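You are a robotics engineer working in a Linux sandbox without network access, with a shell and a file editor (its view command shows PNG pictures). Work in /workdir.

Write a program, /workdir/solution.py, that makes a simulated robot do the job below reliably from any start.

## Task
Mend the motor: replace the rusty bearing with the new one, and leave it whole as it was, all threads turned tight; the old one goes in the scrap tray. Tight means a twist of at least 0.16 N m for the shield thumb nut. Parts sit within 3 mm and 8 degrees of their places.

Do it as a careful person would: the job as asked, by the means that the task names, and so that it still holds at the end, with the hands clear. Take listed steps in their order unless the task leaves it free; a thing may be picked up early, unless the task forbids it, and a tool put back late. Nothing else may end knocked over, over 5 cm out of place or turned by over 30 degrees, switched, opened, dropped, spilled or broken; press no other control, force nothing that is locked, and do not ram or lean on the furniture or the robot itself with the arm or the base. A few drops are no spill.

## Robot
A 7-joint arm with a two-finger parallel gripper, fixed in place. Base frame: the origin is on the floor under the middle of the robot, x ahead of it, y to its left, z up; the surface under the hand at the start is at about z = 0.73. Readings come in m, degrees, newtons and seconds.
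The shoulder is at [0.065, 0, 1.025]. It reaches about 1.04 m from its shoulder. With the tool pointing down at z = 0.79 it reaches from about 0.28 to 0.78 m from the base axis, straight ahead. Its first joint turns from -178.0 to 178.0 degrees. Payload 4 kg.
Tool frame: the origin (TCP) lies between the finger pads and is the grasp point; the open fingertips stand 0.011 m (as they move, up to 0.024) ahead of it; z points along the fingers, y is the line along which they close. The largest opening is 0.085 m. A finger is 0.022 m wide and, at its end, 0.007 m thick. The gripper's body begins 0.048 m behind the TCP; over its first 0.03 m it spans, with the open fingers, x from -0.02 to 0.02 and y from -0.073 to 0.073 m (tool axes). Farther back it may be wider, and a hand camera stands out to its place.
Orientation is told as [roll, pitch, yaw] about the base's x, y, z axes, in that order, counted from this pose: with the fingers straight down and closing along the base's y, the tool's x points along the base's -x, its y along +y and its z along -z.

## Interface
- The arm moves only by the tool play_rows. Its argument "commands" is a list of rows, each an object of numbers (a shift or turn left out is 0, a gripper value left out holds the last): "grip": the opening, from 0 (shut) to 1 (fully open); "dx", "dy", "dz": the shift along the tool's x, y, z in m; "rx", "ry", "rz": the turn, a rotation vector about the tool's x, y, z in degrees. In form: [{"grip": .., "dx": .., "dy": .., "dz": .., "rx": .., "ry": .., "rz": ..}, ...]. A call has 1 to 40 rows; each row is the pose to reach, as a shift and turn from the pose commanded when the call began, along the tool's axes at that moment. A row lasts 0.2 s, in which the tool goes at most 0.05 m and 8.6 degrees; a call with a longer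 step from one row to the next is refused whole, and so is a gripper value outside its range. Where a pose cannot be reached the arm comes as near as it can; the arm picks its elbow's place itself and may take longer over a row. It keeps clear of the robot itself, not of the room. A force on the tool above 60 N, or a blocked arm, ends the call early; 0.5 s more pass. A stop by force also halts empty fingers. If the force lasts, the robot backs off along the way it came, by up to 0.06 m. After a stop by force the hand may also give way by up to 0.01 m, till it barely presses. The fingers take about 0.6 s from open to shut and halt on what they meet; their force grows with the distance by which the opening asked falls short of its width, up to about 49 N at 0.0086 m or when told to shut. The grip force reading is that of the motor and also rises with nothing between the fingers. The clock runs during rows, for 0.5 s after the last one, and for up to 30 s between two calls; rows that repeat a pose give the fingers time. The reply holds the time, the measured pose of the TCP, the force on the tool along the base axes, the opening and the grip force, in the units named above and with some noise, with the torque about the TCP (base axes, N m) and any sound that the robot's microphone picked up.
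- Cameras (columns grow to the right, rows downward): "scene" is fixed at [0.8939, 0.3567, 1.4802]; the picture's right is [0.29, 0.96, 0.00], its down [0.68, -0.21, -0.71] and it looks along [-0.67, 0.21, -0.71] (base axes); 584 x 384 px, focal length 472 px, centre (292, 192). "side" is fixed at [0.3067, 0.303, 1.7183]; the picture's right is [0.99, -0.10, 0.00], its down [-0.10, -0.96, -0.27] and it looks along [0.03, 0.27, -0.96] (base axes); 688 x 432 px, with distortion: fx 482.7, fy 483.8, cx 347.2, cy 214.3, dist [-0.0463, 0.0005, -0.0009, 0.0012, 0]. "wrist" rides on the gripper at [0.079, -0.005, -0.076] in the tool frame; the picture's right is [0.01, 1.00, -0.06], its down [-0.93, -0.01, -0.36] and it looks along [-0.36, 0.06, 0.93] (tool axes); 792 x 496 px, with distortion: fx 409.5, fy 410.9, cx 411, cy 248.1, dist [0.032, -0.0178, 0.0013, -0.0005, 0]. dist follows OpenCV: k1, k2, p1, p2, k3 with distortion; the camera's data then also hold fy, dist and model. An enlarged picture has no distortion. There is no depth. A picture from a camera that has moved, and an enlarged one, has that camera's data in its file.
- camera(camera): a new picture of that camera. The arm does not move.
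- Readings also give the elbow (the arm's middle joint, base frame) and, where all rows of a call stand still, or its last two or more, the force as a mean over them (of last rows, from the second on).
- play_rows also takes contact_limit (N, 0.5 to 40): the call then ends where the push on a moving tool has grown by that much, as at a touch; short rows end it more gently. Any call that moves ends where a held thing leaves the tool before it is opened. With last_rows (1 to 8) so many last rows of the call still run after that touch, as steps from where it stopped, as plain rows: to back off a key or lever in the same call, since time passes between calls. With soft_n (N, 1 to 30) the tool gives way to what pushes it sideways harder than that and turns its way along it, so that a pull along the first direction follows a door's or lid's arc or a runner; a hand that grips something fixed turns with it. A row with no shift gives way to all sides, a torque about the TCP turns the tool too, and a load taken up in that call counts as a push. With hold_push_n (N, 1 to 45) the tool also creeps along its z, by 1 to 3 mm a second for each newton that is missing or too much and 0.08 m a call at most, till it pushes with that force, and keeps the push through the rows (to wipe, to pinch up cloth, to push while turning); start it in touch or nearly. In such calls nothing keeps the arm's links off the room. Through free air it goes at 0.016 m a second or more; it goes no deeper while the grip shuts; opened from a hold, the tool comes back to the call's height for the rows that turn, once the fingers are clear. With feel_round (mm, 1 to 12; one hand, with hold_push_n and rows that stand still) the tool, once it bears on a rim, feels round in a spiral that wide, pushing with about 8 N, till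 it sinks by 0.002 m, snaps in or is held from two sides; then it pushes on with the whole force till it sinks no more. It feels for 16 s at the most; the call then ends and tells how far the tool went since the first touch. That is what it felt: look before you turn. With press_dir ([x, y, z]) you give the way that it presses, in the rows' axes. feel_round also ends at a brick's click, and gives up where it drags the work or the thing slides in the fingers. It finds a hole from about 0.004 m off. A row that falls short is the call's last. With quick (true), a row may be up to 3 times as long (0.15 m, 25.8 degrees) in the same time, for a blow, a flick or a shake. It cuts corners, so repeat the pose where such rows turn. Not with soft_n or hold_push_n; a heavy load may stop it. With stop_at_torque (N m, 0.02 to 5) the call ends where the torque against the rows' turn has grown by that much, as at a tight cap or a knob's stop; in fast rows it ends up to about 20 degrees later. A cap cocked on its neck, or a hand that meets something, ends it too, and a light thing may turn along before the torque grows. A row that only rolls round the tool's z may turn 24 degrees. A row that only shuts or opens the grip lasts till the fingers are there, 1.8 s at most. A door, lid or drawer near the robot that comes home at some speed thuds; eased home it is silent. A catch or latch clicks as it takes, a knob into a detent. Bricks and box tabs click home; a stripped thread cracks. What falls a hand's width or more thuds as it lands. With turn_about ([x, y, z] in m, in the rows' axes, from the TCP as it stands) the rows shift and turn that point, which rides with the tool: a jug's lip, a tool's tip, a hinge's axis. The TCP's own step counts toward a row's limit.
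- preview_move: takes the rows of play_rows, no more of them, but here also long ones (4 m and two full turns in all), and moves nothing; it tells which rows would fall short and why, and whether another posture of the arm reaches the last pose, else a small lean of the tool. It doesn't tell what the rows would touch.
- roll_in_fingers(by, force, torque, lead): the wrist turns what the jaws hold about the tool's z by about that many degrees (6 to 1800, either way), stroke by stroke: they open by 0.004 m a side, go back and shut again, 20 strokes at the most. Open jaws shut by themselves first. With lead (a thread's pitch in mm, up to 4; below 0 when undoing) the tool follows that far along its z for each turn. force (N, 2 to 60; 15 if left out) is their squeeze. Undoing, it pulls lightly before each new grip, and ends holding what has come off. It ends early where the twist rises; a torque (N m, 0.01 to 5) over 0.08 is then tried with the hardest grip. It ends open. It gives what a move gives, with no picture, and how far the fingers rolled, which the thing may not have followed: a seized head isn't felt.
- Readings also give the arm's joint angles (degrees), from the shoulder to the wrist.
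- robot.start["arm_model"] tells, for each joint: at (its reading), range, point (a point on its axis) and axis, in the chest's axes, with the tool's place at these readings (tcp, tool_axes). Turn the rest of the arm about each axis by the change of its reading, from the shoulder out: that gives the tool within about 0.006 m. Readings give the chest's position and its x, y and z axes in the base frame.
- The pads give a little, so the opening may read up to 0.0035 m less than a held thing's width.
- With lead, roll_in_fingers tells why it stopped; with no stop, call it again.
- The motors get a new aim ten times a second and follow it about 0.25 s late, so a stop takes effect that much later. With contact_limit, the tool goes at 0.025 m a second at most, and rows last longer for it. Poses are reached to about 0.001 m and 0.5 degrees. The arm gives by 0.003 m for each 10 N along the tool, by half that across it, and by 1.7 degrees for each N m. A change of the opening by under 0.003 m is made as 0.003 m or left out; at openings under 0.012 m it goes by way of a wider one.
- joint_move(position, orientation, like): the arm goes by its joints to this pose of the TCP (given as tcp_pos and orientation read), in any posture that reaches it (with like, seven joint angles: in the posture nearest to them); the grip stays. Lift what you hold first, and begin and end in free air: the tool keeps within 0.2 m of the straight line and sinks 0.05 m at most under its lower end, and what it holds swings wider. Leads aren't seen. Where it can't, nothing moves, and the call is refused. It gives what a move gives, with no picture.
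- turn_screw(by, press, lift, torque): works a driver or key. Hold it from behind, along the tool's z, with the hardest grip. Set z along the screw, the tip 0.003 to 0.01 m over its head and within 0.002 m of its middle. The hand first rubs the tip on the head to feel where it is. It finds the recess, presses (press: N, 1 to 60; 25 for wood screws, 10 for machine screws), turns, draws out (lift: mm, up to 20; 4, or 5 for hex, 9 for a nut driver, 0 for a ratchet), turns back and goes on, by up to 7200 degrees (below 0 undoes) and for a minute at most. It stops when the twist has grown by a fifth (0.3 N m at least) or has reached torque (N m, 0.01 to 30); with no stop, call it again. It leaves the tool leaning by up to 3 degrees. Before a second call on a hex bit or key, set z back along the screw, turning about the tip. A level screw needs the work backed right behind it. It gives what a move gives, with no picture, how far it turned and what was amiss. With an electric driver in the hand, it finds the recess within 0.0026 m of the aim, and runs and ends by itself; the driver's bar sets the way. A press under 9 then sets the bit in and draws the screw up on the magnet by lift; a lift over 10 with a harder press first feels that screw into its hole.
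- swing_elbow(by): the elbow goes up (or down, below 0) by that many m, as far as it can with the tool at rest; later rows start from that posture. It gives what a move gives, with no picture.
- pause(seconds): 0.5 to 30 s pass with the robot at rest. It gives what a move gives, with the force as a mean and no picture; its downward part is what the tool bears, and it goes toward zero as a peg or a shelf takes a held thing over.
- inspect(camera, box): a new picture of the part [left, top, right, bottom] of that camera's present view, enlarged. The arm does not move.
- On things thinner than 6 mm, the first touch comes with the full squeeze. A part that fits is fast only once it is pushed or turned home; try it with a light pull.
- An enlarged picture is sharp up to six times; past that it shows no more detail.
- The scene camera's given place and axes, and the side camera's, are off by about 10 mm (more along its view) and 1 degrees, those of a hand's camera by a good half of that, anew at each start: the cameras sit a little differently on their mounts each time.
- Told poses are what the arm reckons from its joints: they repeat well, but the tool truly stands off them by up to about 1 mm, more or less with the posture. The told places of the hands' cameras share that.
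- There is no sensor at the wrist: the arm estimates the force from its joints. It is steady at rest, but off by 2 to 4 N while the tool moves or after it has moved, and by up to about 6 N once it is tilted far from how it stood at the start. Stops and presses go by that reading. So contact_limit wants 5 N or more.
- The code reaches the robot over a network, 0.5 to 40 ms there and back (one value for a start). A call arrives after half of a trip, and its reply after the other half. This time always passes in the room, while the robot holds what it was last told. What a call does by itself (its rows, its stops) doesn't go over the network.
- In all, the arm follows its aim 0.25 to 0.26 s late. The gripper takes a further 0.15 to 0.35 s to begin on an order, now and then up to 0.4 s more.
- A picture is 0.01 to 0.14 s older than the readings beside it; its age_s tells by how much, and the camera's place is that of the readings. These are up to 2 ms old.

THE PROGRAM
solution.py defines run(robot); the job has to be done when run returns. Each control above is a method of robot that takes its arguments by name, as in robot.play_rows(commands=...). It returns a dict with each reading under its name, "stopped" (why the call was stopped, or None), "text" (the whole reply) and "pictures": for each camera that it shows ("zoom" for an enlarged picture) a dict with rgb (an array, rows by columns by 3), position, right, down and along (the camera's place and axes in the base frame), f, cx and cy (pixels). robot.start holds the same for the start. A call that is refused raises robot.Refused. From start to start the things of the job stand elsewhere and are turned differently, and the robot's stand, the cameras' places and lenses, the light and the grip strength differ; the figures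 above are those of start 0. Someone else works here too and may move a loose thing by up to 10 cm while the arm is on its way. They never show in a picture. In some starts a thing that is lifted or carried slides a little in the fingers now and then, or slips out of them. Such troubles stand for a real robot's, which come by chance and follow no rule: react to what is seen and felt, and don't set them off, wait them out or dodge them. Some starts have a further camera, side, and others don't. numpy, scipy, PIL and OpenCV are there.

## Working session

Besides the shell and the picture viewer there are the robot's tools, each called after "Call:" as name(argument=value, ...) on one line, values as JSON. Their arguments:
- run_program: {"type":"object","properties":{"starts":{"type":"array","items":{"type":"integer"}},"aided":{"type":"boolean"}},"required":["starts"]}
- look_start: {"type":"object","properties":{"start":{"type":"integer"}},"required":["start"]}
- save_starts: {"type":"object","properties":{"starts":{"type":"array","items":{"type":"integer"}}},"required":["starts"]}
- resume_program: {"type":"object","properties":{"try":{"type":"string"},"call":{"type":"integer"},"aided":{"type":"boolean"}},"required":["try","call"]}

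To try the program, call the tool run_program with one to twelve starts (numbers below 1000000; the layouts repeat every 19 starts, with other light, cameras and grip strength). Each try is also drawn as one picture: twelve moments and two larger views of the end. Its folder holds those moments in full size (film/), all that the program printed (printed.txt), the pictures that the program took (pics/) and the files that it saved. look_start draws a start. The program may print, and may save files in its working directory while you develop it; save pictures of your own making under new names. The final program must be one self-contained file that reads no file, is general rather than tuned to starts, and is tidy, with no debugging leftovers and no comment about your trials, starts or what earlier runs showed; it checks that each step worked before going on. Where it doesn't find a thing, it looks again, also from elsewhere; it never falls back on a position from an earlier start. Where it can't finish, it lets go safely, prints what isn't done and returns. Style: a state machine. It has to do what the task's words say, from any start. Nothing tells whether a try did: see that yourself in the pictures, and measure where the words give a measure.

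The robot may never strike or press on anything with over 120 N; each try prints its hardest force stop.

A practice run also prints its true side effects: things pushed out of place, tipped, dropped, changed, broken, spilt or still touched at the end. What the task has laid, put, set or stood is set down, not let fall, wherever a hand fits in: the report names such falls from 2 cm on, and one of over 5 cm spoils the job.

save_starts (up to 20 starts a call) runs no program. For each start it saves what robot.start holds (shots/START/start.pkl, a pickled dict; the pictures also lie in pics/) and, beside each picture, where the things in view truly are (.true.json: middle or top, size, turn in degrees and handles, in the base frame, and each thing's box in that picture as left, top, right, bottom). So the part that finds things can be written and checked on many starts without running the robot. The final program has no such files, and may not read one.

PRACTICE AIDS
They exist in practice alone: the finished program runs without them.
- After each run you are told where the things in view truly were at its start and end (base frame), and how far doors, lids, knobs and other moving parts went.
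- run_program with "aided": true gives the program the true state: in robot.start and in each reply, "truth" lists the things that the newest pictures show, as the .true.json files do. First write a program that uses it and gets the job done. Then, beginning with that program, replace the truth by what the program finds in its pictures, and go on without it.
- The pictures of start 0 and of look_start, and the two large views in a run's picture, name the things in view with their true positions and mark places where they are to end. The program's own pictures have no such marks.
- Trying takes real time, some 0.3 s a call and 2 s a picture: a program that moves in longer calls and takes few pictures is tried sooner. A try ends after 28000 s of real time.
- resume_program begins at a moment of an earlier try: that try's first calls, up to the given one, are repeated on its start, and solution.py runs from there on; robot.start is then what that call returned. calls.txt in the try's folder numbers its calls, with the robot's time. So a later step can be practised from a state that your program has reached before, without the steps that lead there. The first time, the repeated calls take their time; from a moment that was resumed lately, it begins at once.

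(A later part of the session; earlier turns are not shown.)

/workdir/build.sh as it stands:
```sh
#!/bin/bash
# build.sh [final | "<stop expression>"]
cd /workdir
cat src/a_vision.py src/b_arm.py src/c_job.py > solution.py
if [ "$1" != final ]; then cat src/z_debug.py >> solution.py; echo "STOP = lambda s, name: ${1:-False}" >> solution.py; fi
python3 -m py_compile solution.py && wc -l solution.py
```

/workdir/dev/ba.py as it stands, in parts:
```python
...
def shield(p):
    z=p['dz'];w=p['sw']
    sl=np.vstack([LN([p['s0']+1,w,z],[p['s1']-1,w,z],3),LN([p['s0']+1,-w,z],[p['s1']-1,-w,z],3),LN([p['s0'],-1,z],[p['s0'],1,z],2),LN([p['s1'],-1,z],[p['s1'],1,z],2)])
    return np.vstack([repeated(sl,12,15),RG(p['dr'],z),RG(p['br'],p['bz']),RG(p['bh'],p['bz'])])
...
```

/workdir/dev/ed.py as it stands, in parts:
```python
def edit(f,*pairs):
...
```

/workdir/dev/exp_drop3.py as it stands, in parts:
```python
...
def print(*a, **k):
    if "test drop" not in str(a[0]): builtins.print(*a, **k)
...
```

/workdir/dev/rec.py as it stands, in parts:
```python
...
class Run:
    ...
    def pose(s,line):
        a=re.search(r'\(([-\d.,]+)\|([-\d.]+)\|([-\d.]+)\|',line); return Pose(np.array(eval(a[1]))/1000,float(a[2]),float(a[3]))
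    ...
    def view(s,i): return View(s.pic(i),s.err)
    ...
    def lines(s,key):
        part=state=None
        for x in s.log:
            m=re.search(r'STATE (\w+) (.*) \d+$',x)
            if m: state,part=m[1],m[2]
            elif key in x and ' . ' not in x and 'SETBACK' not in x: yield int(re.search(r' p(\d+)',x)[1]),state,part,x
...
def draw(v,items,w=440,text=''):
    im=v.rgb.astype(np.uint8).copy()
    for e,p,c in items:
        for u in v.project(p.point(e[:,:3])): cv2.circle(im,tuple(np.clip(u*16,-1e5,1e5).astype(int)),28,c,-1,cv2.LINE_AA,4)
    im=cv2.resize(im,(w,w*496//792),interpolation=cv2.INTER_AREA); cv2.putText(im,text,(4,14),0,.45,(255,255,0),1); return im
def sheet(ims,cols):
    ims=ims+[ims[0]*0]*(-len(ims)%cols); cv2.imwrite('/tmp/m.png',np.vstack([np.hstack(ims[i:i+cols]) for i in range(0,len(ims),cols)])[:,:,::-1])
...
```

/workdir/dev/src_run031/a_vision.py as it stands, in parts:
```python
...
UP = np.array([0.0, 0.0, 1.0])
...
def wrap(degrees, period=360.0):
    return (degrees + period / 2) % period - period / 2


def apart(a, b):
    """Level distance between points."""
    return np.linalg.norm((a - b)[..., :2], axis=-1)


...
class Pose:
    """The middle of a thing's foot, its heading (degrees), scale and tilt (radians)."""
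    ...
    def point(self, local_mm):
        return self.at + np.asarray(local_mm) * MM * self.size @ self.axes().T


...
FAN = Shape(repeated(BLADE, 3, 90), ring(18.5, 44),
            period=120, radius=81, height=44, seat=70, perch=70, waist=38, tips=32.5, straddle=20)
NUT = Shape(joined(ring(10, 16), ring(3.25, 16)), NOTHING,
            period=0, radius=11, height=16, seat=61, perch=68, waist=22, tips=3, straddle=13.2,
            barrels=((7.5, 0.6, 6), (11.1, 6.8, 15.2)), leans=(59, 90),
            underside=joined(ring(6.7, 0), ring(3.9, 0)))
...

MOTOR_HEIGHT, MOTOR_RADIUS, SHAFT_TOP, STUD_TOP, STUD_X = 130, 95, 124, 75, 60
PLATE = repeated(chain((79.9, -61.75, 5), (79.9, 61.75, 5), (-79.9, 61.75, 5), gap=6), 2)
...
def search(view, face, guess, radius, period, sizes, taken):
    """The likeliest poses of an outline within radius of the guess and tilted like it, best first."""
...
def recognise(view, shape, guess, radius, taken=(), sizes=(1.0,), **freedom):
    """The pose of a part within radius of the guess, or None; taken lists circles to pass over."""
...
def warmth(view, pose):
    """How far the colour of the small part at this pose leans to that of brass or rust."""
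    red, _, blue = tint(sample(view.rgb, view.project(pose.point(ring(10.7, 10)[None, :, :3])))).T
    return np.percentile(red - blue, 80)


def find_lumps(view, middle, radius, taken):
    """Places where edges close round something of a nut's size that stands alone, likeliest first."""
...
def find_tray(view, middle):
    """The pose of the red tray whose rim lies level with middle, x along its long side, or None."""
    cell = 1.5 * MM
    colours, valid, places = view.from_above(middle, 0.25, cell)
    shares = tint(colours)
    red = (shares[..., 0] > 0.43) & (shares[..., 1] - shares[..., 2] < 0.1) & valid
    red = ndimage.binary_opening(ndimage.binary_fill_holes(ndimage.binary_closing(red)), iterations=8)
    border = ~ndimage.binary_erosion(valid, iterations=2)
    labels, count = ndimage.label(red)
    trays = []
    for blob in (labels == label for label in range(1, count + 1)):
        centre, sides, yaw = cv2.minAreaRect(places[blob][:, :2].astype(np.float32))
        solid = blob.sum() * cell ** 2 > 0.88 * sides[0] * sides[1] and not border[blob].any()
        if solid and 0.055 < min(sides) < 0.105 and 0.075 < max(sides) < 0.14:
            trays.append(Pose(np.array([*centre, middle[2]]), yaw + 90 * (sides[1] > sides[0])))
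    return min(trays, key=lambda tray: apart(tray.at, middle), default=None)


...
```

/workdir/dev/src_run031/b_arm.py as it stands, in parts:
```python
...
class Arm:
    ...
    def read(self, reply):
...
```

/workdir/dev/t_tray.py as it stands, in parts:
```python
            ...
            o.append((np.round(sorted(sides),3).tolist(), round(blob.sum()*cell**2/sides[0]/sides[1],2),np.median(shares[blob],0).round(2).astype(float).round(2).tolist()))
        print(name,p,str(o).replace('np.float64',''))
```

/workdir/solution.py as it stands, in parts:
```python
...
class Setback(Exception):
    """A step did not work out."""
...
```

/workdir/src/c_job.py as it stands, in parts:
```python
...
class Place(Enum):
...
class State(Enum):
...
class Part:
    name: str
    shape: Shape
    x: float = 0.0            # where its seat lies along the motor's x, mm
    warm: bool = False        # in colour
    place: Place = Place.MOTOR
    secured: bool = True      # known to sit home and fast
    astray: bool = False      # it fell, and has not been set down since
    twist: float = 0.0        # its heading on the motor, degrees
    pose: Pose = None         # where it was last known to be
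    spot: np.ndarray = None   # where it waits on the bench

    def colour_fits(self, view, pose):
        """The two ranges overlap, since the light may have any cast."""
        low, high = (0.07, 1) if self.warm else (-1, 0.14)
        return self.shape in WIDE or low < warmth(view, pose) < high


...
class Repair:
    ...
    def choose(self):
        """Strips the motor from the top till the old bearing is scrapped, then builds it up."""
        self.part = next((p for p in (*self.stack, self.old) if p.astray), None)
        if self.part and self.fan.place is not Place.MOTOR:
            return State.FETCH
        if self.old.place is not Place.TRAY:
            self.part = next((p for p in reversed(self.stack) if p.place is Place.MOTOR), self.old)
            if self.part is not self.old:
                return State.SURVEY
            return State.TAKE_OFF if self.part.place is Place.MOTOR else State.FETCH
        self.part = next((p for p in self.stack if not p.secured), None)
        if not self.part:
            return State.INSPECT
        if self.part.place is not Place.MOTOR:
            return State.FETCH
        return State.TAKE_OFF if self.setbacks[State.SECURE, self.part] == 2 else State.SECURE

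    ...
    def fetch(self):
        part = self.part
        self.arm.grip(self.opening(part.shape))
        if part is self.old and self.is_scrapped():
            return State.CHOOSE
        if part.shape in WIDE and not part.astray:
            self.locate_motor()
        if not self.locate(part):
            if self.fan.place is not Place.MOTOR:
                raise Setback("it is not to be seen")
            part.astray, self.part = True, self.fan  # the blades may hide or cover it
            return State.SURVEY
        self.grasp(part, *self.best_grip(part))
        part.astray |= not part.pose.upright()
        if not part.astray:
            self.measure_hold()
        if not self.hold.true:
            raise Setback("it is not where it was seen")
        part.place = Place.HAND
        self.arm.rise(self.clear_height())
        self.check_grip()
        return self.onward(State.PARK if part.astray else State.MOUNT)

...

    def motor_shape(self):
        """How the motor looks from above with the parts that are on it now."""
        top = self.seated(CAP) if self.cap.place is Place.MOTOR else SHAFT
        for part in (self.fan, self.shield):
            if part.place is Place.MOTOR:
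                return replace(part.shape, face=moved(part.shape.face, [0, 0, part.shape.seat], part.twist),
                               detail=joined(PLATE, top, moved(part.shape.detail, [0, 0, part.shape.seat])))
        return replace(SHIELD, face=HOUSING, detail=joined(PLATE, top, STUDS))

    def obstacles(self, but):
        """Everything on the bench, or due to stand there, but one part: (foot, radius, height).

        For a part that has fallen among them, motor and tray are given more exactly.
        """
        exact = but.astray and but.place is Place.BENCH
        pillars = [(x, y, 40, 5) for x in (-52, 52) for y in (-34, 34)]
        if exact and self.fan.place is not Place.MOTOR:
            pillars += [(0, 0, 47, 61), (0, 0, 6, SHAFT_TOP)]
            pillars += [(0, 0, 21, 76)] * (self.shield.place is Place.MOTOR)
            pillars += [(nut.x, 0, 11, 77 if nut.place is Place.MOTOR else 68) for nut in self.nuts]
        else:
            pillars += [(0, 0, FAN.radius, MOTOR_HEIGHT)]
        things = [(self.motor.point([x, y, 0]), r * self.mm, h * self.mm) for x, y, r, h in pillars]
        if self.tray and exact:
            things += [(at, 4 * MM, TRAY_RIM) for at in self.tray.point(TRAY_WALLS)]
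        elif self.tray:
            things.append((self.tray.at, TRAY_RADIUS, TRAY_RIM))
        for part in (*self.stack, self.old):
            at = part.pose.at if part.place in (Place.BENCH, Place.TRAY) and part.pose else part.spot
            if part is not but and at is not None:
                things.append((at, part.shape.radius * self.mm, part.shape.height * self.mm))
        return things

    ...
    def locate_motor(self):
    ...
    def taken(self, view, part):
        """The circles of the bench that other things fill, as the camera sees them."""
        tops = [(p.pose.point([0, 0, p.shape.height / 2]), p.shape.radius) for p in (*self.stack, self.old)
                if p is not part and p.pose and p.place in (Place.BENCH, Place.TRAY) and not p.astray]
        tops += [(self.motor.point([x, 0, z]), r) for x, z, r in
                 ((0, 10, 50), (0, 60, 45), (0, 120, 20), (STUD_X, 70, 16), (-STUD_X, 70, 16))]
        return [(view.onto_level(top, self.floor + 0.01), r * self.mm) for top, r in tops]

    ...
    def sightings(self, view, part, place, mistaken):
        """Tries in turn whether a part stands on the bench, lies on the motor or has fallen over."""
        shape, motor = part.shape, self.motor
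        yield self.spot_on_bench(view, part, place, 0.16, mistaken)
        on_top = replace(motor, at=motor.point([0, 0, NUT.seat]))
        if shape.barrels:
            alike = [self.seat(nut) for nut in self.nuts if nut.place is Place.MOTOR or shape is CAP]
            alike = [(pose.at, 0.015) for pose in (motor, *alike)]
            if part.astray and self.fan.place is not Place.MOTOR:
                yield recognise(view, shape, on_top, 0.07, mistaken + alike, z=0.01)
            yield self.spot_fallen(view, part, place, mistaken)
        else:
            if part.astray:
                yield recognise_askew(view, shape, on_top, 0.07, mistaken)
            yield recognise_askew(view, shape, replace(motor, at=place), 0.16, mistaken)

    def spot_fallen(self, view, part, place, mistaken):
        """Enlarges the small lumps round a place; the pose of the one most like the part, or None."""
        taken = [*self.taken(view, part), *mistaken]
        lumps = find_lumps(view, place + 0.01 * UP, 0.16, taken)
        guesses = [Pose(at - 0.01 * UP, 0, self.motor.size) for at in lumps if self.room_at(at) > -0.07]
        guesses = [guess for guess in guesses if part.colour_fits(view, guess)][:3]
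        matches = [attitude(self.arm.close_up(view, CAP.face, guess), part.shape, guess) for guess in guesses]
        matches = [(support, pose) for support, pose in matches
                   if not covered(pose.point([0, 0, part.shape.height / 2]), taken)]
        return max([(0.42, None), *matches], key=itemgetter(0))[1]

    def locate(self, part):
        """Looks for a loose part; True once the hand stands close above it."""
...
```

```bash
cd /workdir && ls runs | tail -15 && cat dev/rec.py && cat dev/exp_drop3.py && cat dev/ed.py
```

```text
033_start123
033_start124
033_start125
033_start126
033_start127
034_start113
034_start115
034_start116
034_start120
034_start121
034_start122
034_start123
034_start124
034_start125
034_start126
import sys,pickle,glob,re; sys.path[:0]=['/workdir/src','/workdir/dev']
exec(''.join(open('/workdir/src/'+f).read() for f in('a_vision.py','b_arm.py','c_job.py')))
class Run:
    def __init__(s,name):
        s.d='/workdir/runs/'+name; s.R=pickle.load(open(s.d+'/rec.pkl','rb')); s.log=open(s.d+'/log.txt').read().split('\n')
        files=sorted((f for f in glob.glob(s.d+'/pics/*.png') if not f.split('/')[-1].startswith('000')),key=lambda f:int(f.split('/')[-1].split('_')[0]))
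        s.P=[None]; last=s.R[0][2]
        for n,k,r in s.R[1:]:
            if isinstance(r,str): continue
            if n not in('camera','inspect'): last=r
            for p in r['pictures'].values(): s.P.append((p,files[len(s.P)-1] if len(s.P)<=len(files) else None,last))
        l=[x for x in s.log if ' err ' in x]
        s.err=np.array(eval(l[-1].split(' err ')[1].split()[0]))/1000 if l else np.zeros(6)
        s.motor=s.pose(l[-1]) if l else None
    def pose(s,line):
        a=re.search(r'\(([-\d.,]+)\|([-\d.]+)\|([-\d.]+)\|',line); return Pose(np.array(eval(a[1]))/1000,float(a[2]),float(a[3]))
    def pic(s,i): p,f,_=s.P[i]; return {**p,'rgb':cv2.imread(f)[:,:,::-1].copy()}
    def view(s,i): return View(s.pic(i),s.err)
    def tool(s,i):
        l=s.P[i][2]; return np.array(l['tcp_pos']),Rotation.from_euler('xyz',l['orientation'],degrees=True).as_matrix()@ZERO_ORIENTATION
    def lines(s,key):
        part=state=None
        for x in s.log:
            m=re.search(r'STATE (\w+) (.*) \d+$',x)
            if m: state,part=m[1],m[2]
            elif key in x and ' . ' not in x and 'SETBACK' not in x: yield int(re.search(r' p(\d+)',x)[1]),state,part,x
SH={'cap':CAP,'fan':FAN,'first nut':NUT,'second nut':NUT,'shield':SHIELD,'rusty bearing':BEARING,'new bearing':BEARING}
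def draw(v,items,w=440,text=''):
    im=v.rgb.astype(np.uint8).copy()
    for e,p,c in items:
        for u in v.project(p.point(e[:,:3])): cv2.circle(im,tuple(np.clip(u*16,-1e5,1e5).astype(int)),28,c,-1,cv2.LINE_AA,4)
    im=cv2.resize(im,(w,w*496//792),interpolation=cv2.INTER_AREA); cv2.putText(im,text,(4,14),0,.45,(255,255,0),1); return im
def sheet(ims,cols):
    ims=ims+[ims[0]*0]*(-len(ims)%cols); cv2.imwrite('/tmp/m.png',np.vstack([np.hstack(ims[i:i+cols]) for i in range(0,len(ims),cols)])[:,:,::-1])
class Replay:
    class Refused(Exception): pass
    def __init__(s,run): s.run=run; s.i=1; s.p=1; s.start=run.R[0][2]
    def __getattr__(s,name):
        def call(**k):
            n,_,r=s.run.R[s.i]; s.i+=1
            assert n==name,(n,name,s.i)
            if isinstance(r,str): raise s.Refused(r)
            r=dict(r); pics={}
            for c in r['pictures']: pics[c]=s.run.pic(s.p); s.p+=1
            r['pictures']=pics; return r
        return call
_play = Arm.play; _D = {"rng": None, "done": set()}; TRIES = 4
def _play2(arm, steps, **options):
    J = globals().get("JOB")
    if _D["rng"] is None: _D["rng"] = np.random.default_rng(int(np.asarray(arm.robot.start["pictures"]["wrist"]["rgb"]).sum()))
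    rng = _D["rng"]
    if not (J and J.part and J.part.place is Place.HAND and J.hold) or options or len(steps) < 4 or J.part.astray: return _play(arm, steps, **options)
    key = (J.part.name, J.old.place is Place.TRAY); way = steps[-1][0] - arm.aim
    if key in _D["done"] or np.linalg.norm(way) < .06 or way[2] < -.03 or rng.random() < (.8 if way[2] > .05 else 0): return _play(arm, steps, **options)
    _D["done"].add(key)
    if rng.random() < (.6 if J.part.shape in WIDE else .15): return _play(arm, steps, **options)
    i = rng.integers(1, len(steps) - 1); tip = spin(rng.uniform(0, 360)) @ [rng.uniform(0, .08 if J.part.shape in WIDE else .2), 0, 0]
    if not all(in_reach(a, turn(tip) @ x[:, 2]) for a, x, _ in steps): tip = -tip
    if Rotation.from_matrix(arm.aim_axes.T @ steps[0][1]).magnitude() > .04: tip = tip * 0
    with suppress(Setback, arm.robot.Refused): _play(arm, [(a, turn(tip * min(1, (n + 1) / 2)) @ x, J.part.shape.waist * J.mm + .005 if n >= i else None) for n, (a, x, _) in enumerate(steps[:i + 3])])
    with suppress(Setback): _play(arm, [(arm.aim, arm.aim_axes, 0)])
    log("EXP drop", key, "at", f1((arm.at - J.motor.at) @ J.motor.axes()))
    J.setbacks.clear(); raise Setback("test drop")
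Arm.play = _play2
import builtins
def print(*a, **k):
    if "test drop" not in str(a[0]): builtins.print(*a, **k)
MOST_STEPS = 400
def edit(f,*pairs):
    f='/workdir/src/'+f; s=open(f).read()
    for p in pairs:
        if len(p)==2:
            assert s.count(p[0])==1,(s.count(p[0]),p[0]); s=s.replace(*p)
        else:
            assert s.count(p[0])==1,(s.count(p[0]),p[0]); i=s.index(p[0]); j=s.index(p[1],i+1); s=s[:i]+p[2]+s[j:]
    open(f,'w').write(s)
```

```bash
cd /workdir/runs && for s in 125 113; do echo "== $s"; grep -v ' \. ' 034_start$s/log.txt | grep -e EXP -e ' locate ' -e spot_f -e examine -e SETBACK -e locate_tray | cut -c1-150 | tail -22; done
```

```text
== 125
 465  764.3 p110   spot_fallen None [('252.0,465.0,760.0', 155.0, 154), ('455.0,523.0,756.0', 164.0, 0)]
 468  768.5 p111   spot_fallen None [('252.0,465.0,760.0', 155.0, 154), ('455.0,523.0,756.0', 164.0, 0)]
 471  772.1 p112   spot_fallen None [('252.0,465.0,760.0', 155.0, 154), ('455.0,523.0,756.0', 164.0, 0)]
 474  775.3 p113   spot_fallen None [('252.0,465.0,760.0', 155.0, 154), ('455.0,523.0,756.0', 164.0, 0)]
 477  779.6 p114   spot_fallen None [('252.0,465.0,760.0', 155.0, 154), ('455.0,523.0,756.0', 164.0, 0)]
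 477  779.6 p114   locate (381.6,541.3,747.4|10.3|0.9937|0.0,0.0) [('252.0,465.0,760.0', 155.0, 154), ('455.0,523.0,756.0', 164.0, 0)]
 477  779.6 p114 SETBACK fetch it is not to be seen
 483  785.3 p115   spot_fallen None [('252.0,465.0,760.0', 155.0, 154), ('455.0,523.0,756.0', 164.0, 0)]
 487  788.6 p117   spot_fallen None [('252.0,465.0,760.0', 155.0, 154), ('455.0,523.0,756.0', 164.0, 0)]
 490  793.0 p118   spot_fallen None [('252.0,465.0,760.0', 155.0, 154), ('455.0,523.0,756.0', 164.0, 0)]
 501  811.6 p121   locate (251.9,465.0,747.4|10.3|0.9937|0.0,0.0) [('252.0,465.0,760.0', 155.0, 154), ('455.0,523.0,756.0', 164.0, 0)]
 584  928.2 p135 EXP drop ('rusty bearing', False) at 153.9,-69.1,204.5
 584  928.2 p135 SETBACK locate_tray test drop
 584  928.2 p135 SETBACK discard test drop
 617  961.4 p145 SETBACK locate_tray the tray is not to be seen
 617  961.4 p145 SETBACK fetch the tray is not to be seen
 650  993.3 p155 SETBACK locate_tray the tray is not to be seen
 650  993.3 p155 SETBACK fetch the tray is not to be seen
 683 1024.6 p165 SETBACK locate_tray the tray is not to be seen
 683 1024.6 p165 SETBACK fetch the tray is not to be seen
 716 1057.8 p175 SETBACK locate_tray the tray is not to be seen
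 716 1057.8 p175 SETBACK fetch the tray is not to be seen
== 113
 319  325.2 p148   examine rejected (155.7,-652.9,740.8|0.0|0.9297|-10.9,-73.2) [('396.0,-171.0,744.0', 75.0, 90)]
 327  332.1 p152   spot_fallen None [('396.0,-171.0,744.0', 75.0, 90)]
 333  337.2 p156   spot_fallen (356.1,-418.7,741.7|0.0|0.9297|88.9,-9.5) [('396.0,-171.0,744.0', 75.0, 90)]
 338  345.3 p158   examine rejected (356.1,-418.7,741.7|0.0|0.9297|88.9,-9.5) [('396.0,-171.0,744.0', 75.0, 90)]
 345  351.0 p162   spot_fallen None [('396.0,-171.0,744.0', 75.0, 90)]
 351  355.5 p166   spot_fallen (215.2,-163.7,745.3|0.0|0.9297|-9.0,-71.4) [('396.0,-171.0,744.0', 75.0, 90)]
 356  366.2 p168   examine rejected (215.2,-163.7,745.3|0.0|0.9297|-9.0,-71.4) [('396.0,-171.0,744.0', 75.0, 90)]
 365  374.3 p172   spot_fallen (182.3,-336.0,743.0|0.0|0.9297|-81.3,12.9) [('396.0,-171.0,744.0', 75.0, 90)]
 375  391.8 p174   examine rejected (182.3,-336.0,743.0|0.0|0.9297|-81.3,12.9) [('396.0,-171.0,744.0', 75.0, 90)]
 375  391.8 p174   locate (364.3,-416.8,734.8|-96.6|0.9297|0.0,0.0) [('396.0,-171.0,744.0', 75.0, 90)]
 375  391.8 p174 SETBACK fetch it is not to be seen
 386  402.7 p178   spot_fallen None [('396.0,-171.0,744.0', 75.0, 90)]
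 392  407.0 p182   spot_fallen (446.6,-334.7,740.3|0.0|0.9297|17.8,87.8) [('396.0,-171.0,744.0', 75.0, 90)]
 397  416.5 p184   examine rejected (446.6,-334.7,740.3|0.0|0.9297|17.8,87.8) [('396.0,-171.0,744.0', 75.0, 90)]
 404  422.0 p188   spot_fallen None [('396.0,-171.0,744.0', 75.0, 90)]
 410  426.2 p192   spot_fallen (176.6,-469.8,741.4|0.0|0.9297|-11.1,-76.5) [('396.0,-171.0,744.0', 75.0, 90)]
 417  438.4 p194   examine rejected (176.6,-469.8,741.4|0.0|0.9297|-11.1,-76.5) [('396.0,-171.0,744.0', 75.0, 90)]
 424  444.5 p198   spot_fallen None [('396.0,-171.0,744.0', 75.0, 90)]
 430  448.8 p202   spot_fallen None [('396.0,-171.0,744.0', 75.0, 90)]
 436  453.3 p206   spot_fallen None [('396.0,-171.0,744.0', 75.0, 90)]
 445  466.9 p209   locate (374.6,-387.0,773.5|-96.5|0.9297|-1.8,1.6) [('396.0,-171.0,744.0', 75.0, 90)]
 447  470.7 p209 SETBACK fetch the fingers met something on their way down
```

```bash
cd /workdir && cat > /tmp/t.py <<'E'
exec(open('/workdir/dev/rec.py').read())
ims=[]
r=Run('034_start125')
for i in (136,137): ims.append(draw(r.view(i),[],text=f'125 {i}'))
for s in (113,116,121,123,120):
    r=Run(f'034_start{s}')
    l=[x for x in r.lines('EXP drop')][0]
    print(s,l[3][:100])
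    n=l[0]
    for x in [x for x in r.log if ' . ' not in x and int(re.search(r' p(\d+)',x+' p0')[1])>=n][:9]: print('   ',x[:150])
    ims.append(draw(r.view(n+1),[],text=f'{s} {n+1}'))
sheet(ims,3)
E
python3 /tmp/t.py
```

```text
113   67   74.8 p21  EXP drop ('cap', False) at 61.7,-28.3,176.7
      62   69.4 p21    measure_hold foot -2.9,-0.0,30.3  true True [('398.0,-359.0,848.0', -96.0, 0)]
      65   72.2 p21  STATE park cap 84
      67   74.8 p21  EXP drop ('cap', False) at 61.7,-28.3,176.7
      67   74.8 p21  SETBACK park test drop
      67   74.8 p21  STATE recover cap 91
      69   76.6 p21  STATE choose cap 92
      69   76.6 p21  STATE survey fan 92
      77   87.1 p23    survey tray (272.8,-625.4,755.8|83.2|1.0000|0.0,0.0) new (288.0,-504.1,738.0|0.0|0.9297|0.0,0.0) spots ['-179.3,87.9', '129.2,-37.3
      77   87.1 p23  STATE take_off fan 102
116   62   67.0 p21  EXP drop ('cap', False) at 114.2,-34.5,186.6
      56   59.5 p21    measure_hold foot -2.6,-0.0,30.0  true True [('451.0,468.0,863.0', -8.0, 0)]
      60   64.3 p21  STATE park cap 84
      62   67.0 p21  EXP drop ('cap', False) at 114.2,-34.5,186.6
      62   67.0 p21  SETBACK park test drop
      62   67.0 p21  STATE recover cap 88
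      64   69.1 p21  STATE choose cap 89
      64   69.1 p21  STATE survey fan 89
      72   79.7 p23    survey tray (700.0,332.9,760.3|171.9|1.0000|0.0,0.0) new (587.8,350.1,747.5|0.0|1.0134|0.0,0.0) spots ['-202.7,59.4', '143.1,16.8',
      72   79.7 p23  STATE take_off fan 100
121   62   68.0 p20  EXP drop ('cap', False) at 73.1,-22.1,181.3
      57   62.8 p20    measure_hold foot -2.8,-0.0,30.2  true True [('367.0,488.0,866.0', 4.0, 0)]
      60   65.3 p20  STATE park cap 76
      62   68.0 p20  EXP drop ('cap', False) at 73.1,-22.1,181.3
      62   68.0 p20  SETBACK park test drop
      62   68.0 p20  STATE recover cap 80
      64   70.0 p20  STATE choose cap 82
      64   70.0 p20  STATE survey fan 82
      72   80.5 p22    survey tray (653.2,403.9,769.2|3.0|1.0000|0.0,0.0) new (532.9,407.3,750.2|0.0|0.9686|0.0,0.0) spots ['-195.4,64.3', '134.6,-23.1', 
      72   80.5 p22  STATE take_off fan 91
123   65   69.7 p21  EXP drop ('cap', False) at 38.2,-13.8,193.5
      57   60.4 p21    measure_hold foot -2.8,-0.0,29.8  true True [('213.0,633.0,867.0', 5.0, 0)]
      63   66.5 p21  STATE park cap 90
      65   69.7 p21  EXP drop ('cap', False) at 38.2,-13.8,193.5
      65   69.7 p21  SETBACK park test drop
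      65   69.7 p21  STATE recover cap 96
      67   71.7 p21  STATE choose cap 98
      67   71.7 p21  STATE survey fan 98
      74   81.6 p23    survey tray (509.8,567.6,757.4|101.3|1.0000|0.0,0.0) new (380.4,553.3,745.4|0.0|1.0682|0.0,0.0) spots ['-218.1,85.1', '142.6,-23.1'
      74   81.6 p23  STATE take_off fan 107
120   65   68.8 p21  EXP drop ('cap', False) at 50.6,-25.2,188.0
      58   61.0 p21    measure_hold foot -2.8,-0.0,30.4  true True [('361.0,596.0,867.0', 4.0, 0)]
      63   65.0 p21  STATE park cap 84
      65   68.8 p21  EXP drop ('cap', False) at 50.6,-25.2,188.0
      65   68.8 p21  SETBACK park test drop
      65   68.8 p21  STATE recover cap 89
      67   70.7 p21  STATE choose cap 91
      67   70.7 p21  STATE survey fan 91
      74   79.4 p23    survey tray (658.0,526.4,764.1|110.3|1.0000|0.0,0.0) new (526.9,511.6,747.1|0.0|1.0165|0.0,0.0) spots ['-199.5,67.1', '104.2,-108.1
      74   79.4 p23  STATE take_off fan 99
```

View /tmp/m.png

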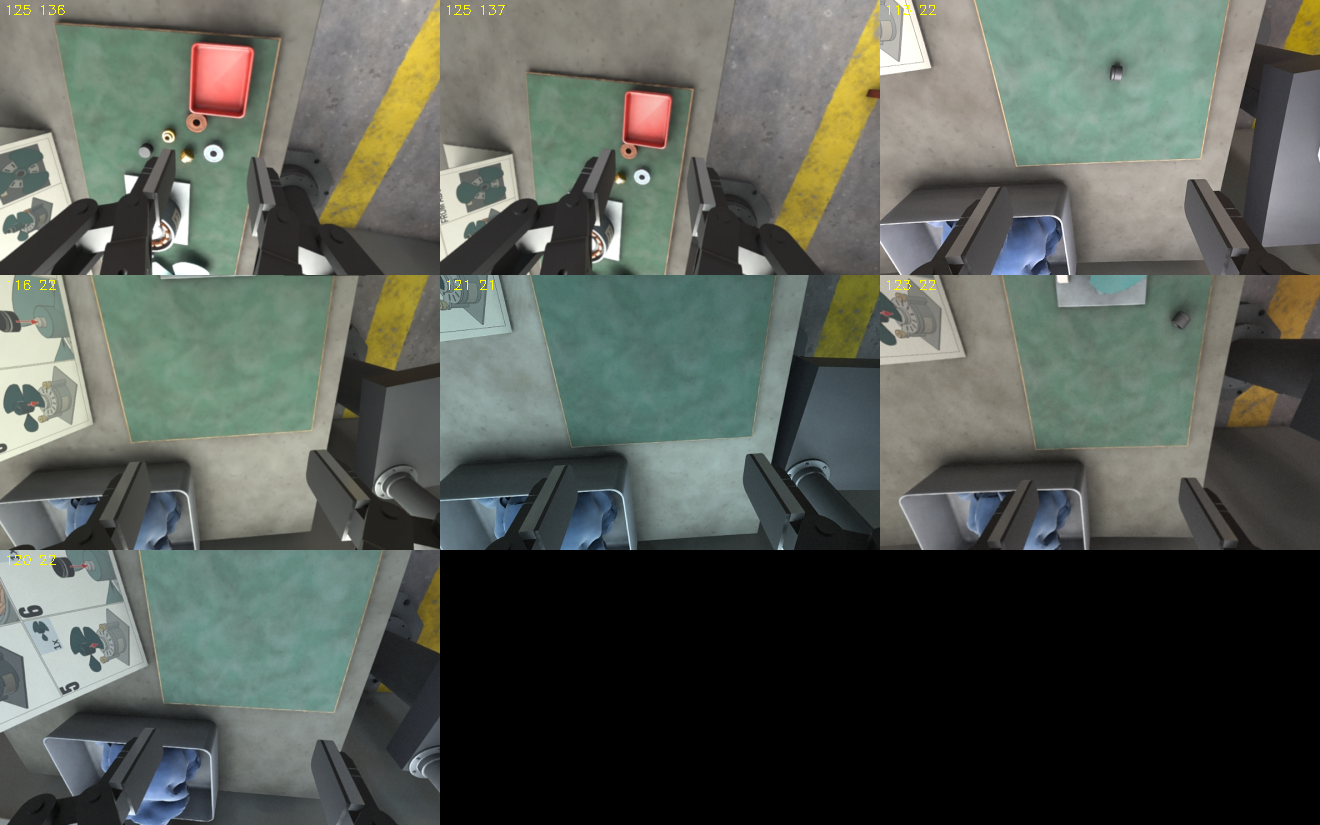

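```bash
cd /workdir && cat > /tmp/t.py <<'E'
exec(open('/workdir/dev/rec.py').read())
ims=[]
for s in (126,122,115,116,121,120):
    r=Run(f'034_start{s}')
    l=[x for x in r.lines('EXP drop')][-1]
    print(s,l[3][:100], r.motor.at, r.motor.yaw)
    n=l[0]
    L=[x for x in r.log if ' . ' not in x and 'STATE' not in x and int(re.search(r' p(\d+)',x+' p0')[1])>n]
    for x in L[:5]: print('   ',x[:170])
    k=[x for x in L if ' locate ' in x]
    ims.append(draw(r.view(n+1),[],text=f'{s} {n+1}'))
    if s in (126,122,115):
        m=int(re.search(r' p(\d+)',k[0])[1]); 
        if s==122: m=n+6
        ims.append(draw(r.view(m-1),[],text=f'{s} {m-1}'));ims.append(draw(r.view(m),[],text=f'{s} {m}'))
sheet(ims,3)
E
python3 /tmp/t.py
```

```text
126  259  505.2 p52  EXP drop ('first nut', False) at 137.0,-32.6,184.5 [0.2584 0.5756 0.7453] 6.9
     272  521.3 p55    locate (379.5,429.0,751.6|0.0|1.0151|-39.8,38.4) [('384.0,434.0,756.0', -98.0, 55), ('370.0,459.0,754.0', 11.0, 0)]
     277  531.4 p55  SETBACK fetch the fingers met something on their way down
     288  538.8 p59    spot_fallen (379.7,429.5,751.7|0.0|1.0151|-40.1,38.9) [('384.0,434.0,756.0', -98.0, 55), ('370.0,459.0,754.0', 11.0, 0)]
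     295  552.0 p61    locate (378.0,429.4,752.1|0.0|1.0151|-39.8,47.9) [('384.0,434.0,756.0', -98.0, 55), ('370.0,459.0,754.0', 11.0, 0)]
     297  556.4 p61  SETBACK fetch the fingers met something on their way down
122  684 1049.1 p149 EXP drop ('second nut', True) at 0.1,0.0,175.4 [0.2645 0.5274 0.7425] 13.3
     690 1053.8 p150   spot_fallen None [('208.0,515.0,809.0', -113.0, 0), ('278.0,534.0,826.0', -53.0, 58)]
     693 1056.6 p151   spot_fallen None [('208.0,515.0,809.0', -113.0, 0), ('278.0,534.0,826.0', -53.0, 58)]
     696 1059.5 p152   spot_fallen None [('208.0,515.0,809.0', -113.0, 0), ('278.0,534.0,826.0', -53.0, 58)]
     699 1062.5 p153   spot_fallen None [('208.0,515.0,809.0', -113.0, 0), ('278.0,534.0,826.0', -53.0, 58)]
     702 1065.3 p154   spot_fallen None [('208.0,515.0,809.0', -113.0, 0), ('278.0,534.0,826.0', -53.0, 58)]
115  481  840.7 p104 EXP drop ('shield', False) at -129.7,53.3,188.2 [0.0826 0.6366 0.7511] 15.0
     494  859.1 p107   locate (-113.1,671.1,766.8|-74.9|1.0241|-0.2,-0.3) [('-112.0,671.0,762.0', 105.0, 180)]
     497  863.9 p107 SETBACK fetch it is not in the fingers
     513  891.0 p110   locate (-113.3,671.0,766.6|-74.9|1.0241|-0.2,-0.3) [('-112.0,671.0,762.0', 105.0, 180)]
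     516  896.0 p110 SETBACK fetch it is not in the fingers
     534  924.9 p113   locate (-113.2,671.1,766.6|-74.9|1.0241|-0.2,-0.3) [('-112.0,671.0,762.0', 105.0, 180)]
116   62   67.0 p21  EXP drop ('cap', False) at 114.2,-34.5,186.6 [0.451  0.4687 0.7393] -8.3
      72   79.7 p23    survey tray (700.0,332.9,760.3|171.9|1.0000|0.0,0.0) new (587.8,350.1,747.5|0.0|1.0134|0.0,0.0) spots ['-202.7,59.4', '143.1,16.8', '94.8,-123.6', '-17
      77   85.1 p25    locate_motor (450.8,469.3,739.3|-8.1|1.0134|0.0,0.0) [('451.0,468.0,803.0', -8.0, 0)]
      82   91.5 p26    measure_hold foot 0.0,-0.0,55.4  true True [('452.0,475.0,833.0', -8.0, 0)]
      95  104.3 p27    measure_hold foot 0.0,-0.0,55.4  true True [('264.0,391.0,822.0', -8.0, 0)]
     110  119.2 p32    spot_fallen (434.0,354.1,751.5|0.0|1.0134|-87.4,-22.4) [('336.0,354.0,773.0', 7.0, 9)]
121   62   68.0 p20  EXP drop ('cap', False) at 73.1,-22.1,181.3 [0.3671 0.4879 0.7482] 4.8
      72   80.5 p22    survey tray (653.2,403.9,769.2|3.0|1.0000|0.0,0.0) new (532.9,407.3,750.2|0.0|0.9686|0.0,0.0) spots ['-195.4,64.3', '134.6,-23.1', '121.5,62.2', '-173.
      77   85.5 p24    locate_motor (366.5,487.9,748.2|4.9|0.9686|0.0,0.0) [('367.0,488.0,808.0', 5.0, 0)]
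      82   91.6 p25    measure_hold foot 0.0,0.0,54.7  true True [('366.0,494.0,837.0', 4.0, 0)]
      94  102.6 p26    measure_hold foot 0.0,0.0,54.7  true True [('203.0,378.0,830.0', 4.0, 0)]
     109  116.8 p31    spot_fallen None [('256.0,329.0,775.0', 12.0, 9)]
120   65   68.8 p21  EXP drop ('cap', False) at 50.6,-25.2,188.0 [0.3608 0.5967 0.7431] 4.3
      74   79.4 p23    survey tray (658.0,526.4,764.1|110.3|1.0000|0.0,0.0) new (526.9,511.6,747.1|0.0|1.0165|0.0,0.0) spots ['-199.5,67.1', '104.2,-108.1', '124.3,-53.5', '-
      79   84.6 p25    locate_motor (360.8,596.5,743.1|4.7|1.0165|0.0,0.0) [('361.0,596.0,806.0', 4.0, 0)]
      84   90.9 p26    measure_hold foot 0.0,0.0,56.3  true True [('360.0,603.0,837.0', 5.0, 0)]
      96  103.3 p27    measure_hold foot 0.3,0.3,55.3 SLID true True [('193.0,483.0,827.0', 8.0, 0)]
      99  105.9 p28    measure_hold foot 0.3,0.3,55.3  true True [('192.0,483.0,826.0', 5.0, 0)]
```

View /tmp/m.png

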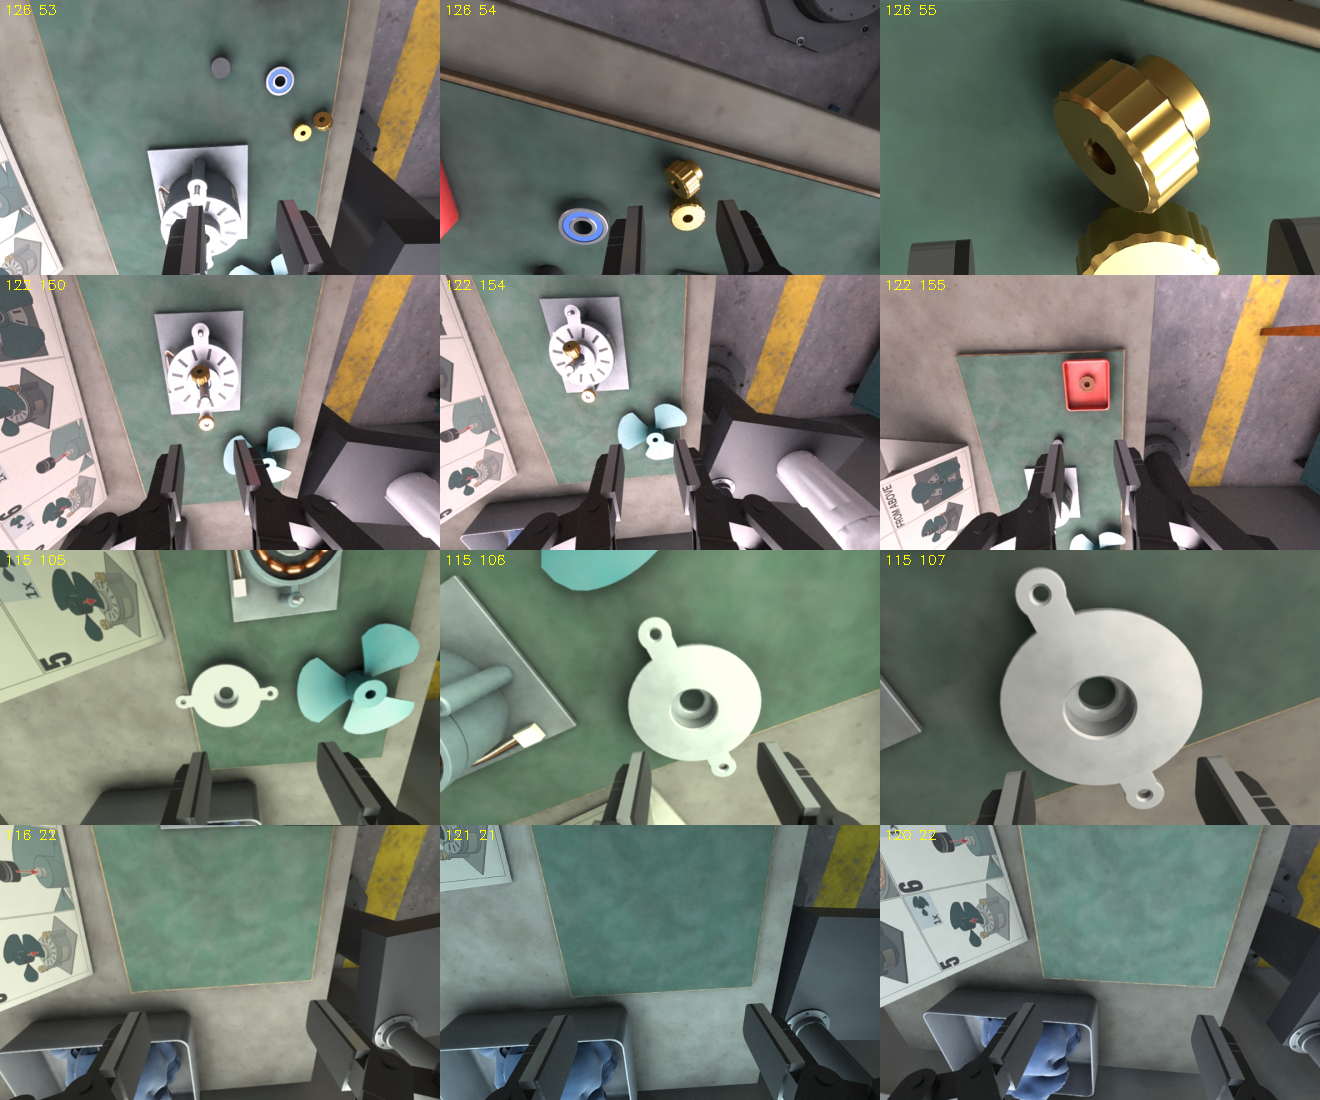

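```bash
cd /workdir/runs && awk '$1>=270 && $1<=298' 034_start126/log.txt | cut -c1-190; grep -n -e 'SETBACK' 034_start126/log.txt | tail -5 | cut -c1-120
```

```text
 270  521.3 p53      . pause 0 389.1,437.1,814.0 o -0.2,-0.1,116.6 F -0.8,0.5,1.8 w 34.7 0.1 j3 1   
 272  521.3 p55    locate (379.5,429.0,751.6|0.0|1.0151|-39.8,38.4) [('384.0,434.0,756.0', -98.0, 55), ('370.0,459.0,754.0', 11.0, 0)]
 273  524.0 p55      . play_ 4 388.7,436.7,927.0 o -0.2,-0.1,116.6 F -0.3,1.7,-1.2 w 34.7 0.0 j3 0   
 274  526.1 p55      . play_ 8 387.9,437.2,872.2 o 0.1,0.2,179.5 F -1.2,-0.3,0.9 w 34.7 0.0 j3 -15   
 275  528.2 p55      . play_ 8 386.4,436.9,819.6 o 0.1,-0.2,-118.1 F -0.2,1.1,1.6 w 34.7 0.1 j3 -30   
 276  528.9 p55      . play_ 1 386.5,437.0,819.7 o 0.1,-0.2,-118.3 F -0.4,1.4,1.5 w 34.7 0.0 j3 -30   
 277  531.4 p55      . play_ 11 387.3,436.8,785.1 o 0.0,-0.2,-118.2 F 0.2,-0.3,0.5 w 34.7 0.1 j3 -28 stopped in row 10: the force on the tool chan  
 277  531.4 p55  SETBACK fetch the fingers met something on their way down
 277  531.4 p55  STATE recover first nut 823
 278  532.1 p55      . play_ 1 387.2,437.1,785.1 o 0.0,-0.1,-118.2 F -0.1,0.9,-0.2 w 34.7 0.0 j3 -28   
 279  532.8 p55      . play_ 1 387.3,437.0,785.1 o 0.0,-0.2,-118.3 F 0.0,0.8,0.0 w 34.7 0.0 j3 -28   
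 280  534.4 p55      . play_ 5 387.1,436.3,926.3 o 0.0,-0.1,-118.3 F -1.6,1.3,-0.8 w 34.7 0.1 j3 -32   
 280  534.4 p55  STATE choose first nut 829
 280  534.4 p55  STATE fetch first nut 829
 281  535.1 p55      . play_ 1 387.2,436.5,926.4 o 0.1,-0.2,-118.3 F -1.4,1.2,-0.6 w 34.7 0.1 j3 -32   
 282  537.0 p55      . play_ 7 379.5,429.0,965.7 o -0.3,0.1,-173.4 F 0.1,1.7,-1.3 w 34.7 0.1 j3 -20   
 283  537.7 p55      . joint 0 379.5,429.1,965.2 o -0.2,0.0,-173.2 F 0.2,1.9,-1.4 w 34.7 0.1 j3 -20   
 284  538.8 p55      . pause 0 379.5,429.1,965.3 o -0.2,0.1,-173.2 F 0.1,1.7,-1.3 w 34.7 0.0 j3 -20   
 288  538.8 p59    spot_fallen (379.7,429.5,751.7|0.0|1.0151|-40.1,38.9) [('384.0,434.0,756.0', -98.0, 55), ('370.0,459.0,754.0', 11.0, 0)]
 289  543.9 p59      . play_ 7 384.1,434.0,925.8 o 0.1,-0.2,-118.1 F -0.9,0.8,0.9 w 34.7 0.1 j3 -32   
 290  545.5 p59      . swing 0 384.3,434.1,926.5 o 0.1,-0.1,-118.3 F 0.3,1.3,-0.8 w 34.7 0.0 j3 -7   
 291  546.2 p59      . joint 0 384.3,434.0,926.4 o 0.1,-0.1,-118.3 F 0.5,1.4,-0.8 w 34.7 0.0 j3 -7   
 292  551.0 p59      . play_ 4 384.4,434.2,819.4 o 0.1,-0.2,-118.3 F -0.9,-0.2,0.6 w 34.7 0.0 j3 -6   
 293  552.0 p59      . pause 0 384.5,434.4,819.7 o 0.1,-0.1,-118.3 F -1.1,-0.2,0.5 w 34.7 0.0 j3 -6   
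 295  552.0 p61    locate (378.0,429.4,752.1|0.0|1.0151|-39.8,47.9) [('384.0,434.0,756.0', -98.0, 55), ('370.0,459.0,754.0', 11.0, 0)]
 296  554.0 p61      . play_ 1 386.8,437.2,819.8 o 0.1,-0.1,-124.1 F -0.8,-0.3,-0.3 w 34.7 0.0 j3 -5   
 297  556.4 p61      . play_ 11 387.4,436.1,785.3 o 0.1,-0.1,-124.0 F -1.0,0.3,0.8 w 34.7 0.1 j3 -5 stopped in row 9: the force on the tool chang  
 297  556.4 p61  SETBACK fetch the fingers met something on their way down
 297  556.4 p61  STATE recover first nut 853
 298  557.1 p61      . play_ 1 387.4,436.5,785.3 o 0.1,-0.1,-124.0 F -0.8,0.5,0.3 w 34.7 0.1 j3 -5   
265: 259  505.2 p52  SETBACK park test drop
285: 277  531.4 p55  SETBACK fetch the fingers met something on their way down
305: 297  556.4 p61  SETBACK fetch the fingers met something on their way down
323: 315  579.1 p67  SETBACK fetch the fingers met something on their way down
341: 331  600.1 p71  SETBACK fetch the fingers met something on their way down
```

```bash
cd /workdir && cp -r src dev/src_run032 && cat > /tmp/e.py <<'E'
exec(open('/workdir/dev/ed.py').read())
edit('a_vision.py',
("""    red = ndimage.binary_opening(ndimage.binary_fill_holes(ndimage.binary_closing(red)), iterations=8)
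""",
"""    red = ndimage.binary_fill_holes(ndimage.binary_closing(red)).astype(np.uint8)
    disc = cv2.getStructuringElement(cv2.MORPH_ELLIPSE, (29, 29))  # wider than the rusty bearing
    red = cv2.morphologyEx(red, cv2.MORPH_OPEN, disc)
"""))
edit('c_job.py',
("    astray: bool = False      # it fell, and has not been set down since",
 "    astray: bool = False      # it fell or is in the way, and has to be set down anew"),
("""        self.part = next((p for p in (*self.stack, self.old) if p.astray), None)
        if self.part and self.fan.place is not Place.MOTOR:
            return State.FETCH
""",
"""        strays = [p for p in (*self.stack, self.old) if p.astray]
        if strays:
            self.part = min(strays, key=lambda p: self.setbacks[State.FETCH, p])
            return State.FETCH
"""),
("""        if not self.locate(part):
            if self.fan.place is not Place.MOTOR:
                raise Setback("it is not to be seen")
""",
"""        fan_on = self.fan.place is Place.MOTOR
        if fan_on and part.astray and self.setbacks[State.FETCH, part] > 2 or not self.locate(part):
            if not fan_on:
                raise Setback("it is not to be seen")
"""),
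("""            with suppress(Setback):
                self.locate_motor()
        return State.CHOOSE
""",
"""            with suppress(Setback):
                self.locate_motor()
        elif part.astray and self.setbacks[State.FETCH, part] == 2:
            for other in self.neighbours(part):
                other.astray, other.spot = True, None
        return State.CHOOSE
"""),
("""        \"\"\"Gets the hand clear. A part still held is set down; a lost one is looked for.\"\"\"""",
 """        \"\"\"Gets the hand clear. A part still held is set down; a lost one is looked for and given room.\"\"\""""),
("""    def motor_shape(self):
""",
"""    def neighbours(self, part):
        \"\"\"The parts on the bench that leave no room for a finger beside this one.\"\"\"
        return [p for p in self.stack if p is not part and p.place is Place.BENCH
                and apart(p.pose.at, part.pose.at) < (p.shape.radius + part.shape.radius + 22) * self.mm]

    def motor_shape(self):
"""),
("""        if exact and self.fan.place is not Place.MOTOR:
            pillars += [(0, 0, 47, 61), (0, 0, 6, SHAFT_TOP)]
            pillars += [(0, 0, 21, 76)] * (self.shield.place is Place.MOTOR)
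""",
"""        if exact:
            pillars += [(0, 0, 47, 61), (0, 0, 6, SHAFT_TOP)]
            pillars += [(0, 0, 21, 76)] * (self.shield.place is Place.MOTOR)
            pillars += [(0, 0, FAN.radius, 97), (0, 0, 19, 114)] * (self.fan.place is Place.MOTOR)
"""),
("""        on_top = replace(motor, at=motor.point([0, 0, NUT.seat]))
""",
"""        top = BLADES_Z if self.fan.place is Place.MOTOR else NUT.seat
        on_top = replace(motor, at=motor.point([0, 0, top]))
"""),
("""            alike = [(pose.at, 0.015) for pose in (motor, *alike)]
            if part.astray and self.fan.place is not Place.MOTOR:
                yield recognise(view, shape, on_top, 0.07, mistaken + alike, z=0.01)
            yield self.spot_fallen(view, part, place, mistaken)
""",
"""            alike = mistaken + [(pose.at, 0.015) for pose in alike]
            if part.astray:
                yield recognise(view, shape, on_top, 0.08, [(motor.at, 0.015), *alike], z=0.01)
            yield self.spot_fallen(view, part, place, 0.16, mistaken + self.taken(view, part))
            if part.astray and shape is NUT:
                yield self.spot_fallen(view, part, on_top.at, 0.07, alike)
"""),
("    def spot_fallen(self, view, part, place, mistaken):", "    def spot_fallen(self, view, part, place, radius, taken):"),
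("""        taken = [*self.taken(view, part), *mistaken]
        lumps = find_lumps(view, place + 0.01 * UP, 0.16, taken)
""","""        lumps = find_lumps(view, place + 0.01 * UP, radius, taken)
"""))
edit('a_vision.py',
("MOTOR_HEIGHT, MOTOR_RADIUS, SHAFT_TOP, STUD_TOP, STUD_X = 130, 95, 124, 75, 60",
 "MOTOR_HEIGHT, MOTOR_RADIUS, SHAFT_TOP, BLADES_Z, STUD_TOP, STUD_X = 130, 95, 124, 92, 75, 60"))
E
python3 /tmp/e.py && ./build.sh final && awk 'length>110' solution.py
cat > /tmp/t.py <<'E'
exec(open('/workdir/dev/rec.py').read())
import os
old={}; exec(open('/workdir/dev/src_run032/a_vision.py').read(),old)
n=0;d=[];dy=[]
for name in sorted(os.listdir('/workdir/runs')):
    if name[:3] not in ('025','030','031','034'): continue
    r=Run(name)
    for i,st,part,x in r.lines(' locate_tray '):
        p=r.pose(x); v=r.view(i); a=old['find_tray'](v,p.at); b=find_tray(v,p.at); n+=1
        if not(a and b): print(name,i,bool(a),bool(b)); continue
        d.append(apart(a.at,b.at)*1000); dy.append(abs(wrap(a.yaw-b.yaw,180)))
print(n,np.percentile(d,[50,90,100]),np.percentile(dy,[50,90,100]))
r=Run('034_start125'); p=r.pose([x for x in r.log if ' survey tray' in x][-1])
for i in range(136,141): 
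    b=find_tray(r.view(i),p.at); print(i,b and (apart(b.at,p.at)*1000,b.yaw,p.yaw))
r=Run('034_start122'); m=r.pose([x for x in r.log if ' locate_motor (' in x][-1]); top=m.point([0,0,61])
for i in range(150,155):
    v=r.view(i); L=find_lumps(v,top+.01*UP,.07,[(m.point([-60,0,61]),.015)])
    print(i,[(tuple((l[:2]*1000).round()),round(float(warmth(v,Pose(l-.01*UP,0,m.size))),2)) for l in L if warmth(v,Pose(l-.01*UP,0,m.size))>.07])
E
python3 /tmp/t.py | sed 's/np.float64//g'
```

```text
1590 solution.py
116 [0.06652192 0.20118889 0.85091204] [6.56843185e-05 3.17396045e-01 8.54951859e-01]
136 ((0.34205711084976853), 10.304902076721191, 10.0)
137 ((0.5989255231066888), 10.619705200195312, 10.0)
138 ((0.2765499844351897), 10.30482006072998, 10.0)
139 None
140 ((1.315569351227805), 11.309844970703125, 10.0)
150 [(((279.0), (535.0)), 0.26)]
151 [(((274.0), (536.0)), 0.23)]
152 [(((282.0), (530.0)), 0.36)]
153 [(((277.0), (531.0)), 0.29)]
154 [(((276.0), (539.0)), 0.26)]
```

```bash
cd /workdir && ./build.sh && cat dev/exp_drop3.py >> solution.py && sed -i 's/; TRIES = 4$/; TRIES = 5/' solution.py && python3 -m py_compile solution.py
```

```text
1650 solution.py
```

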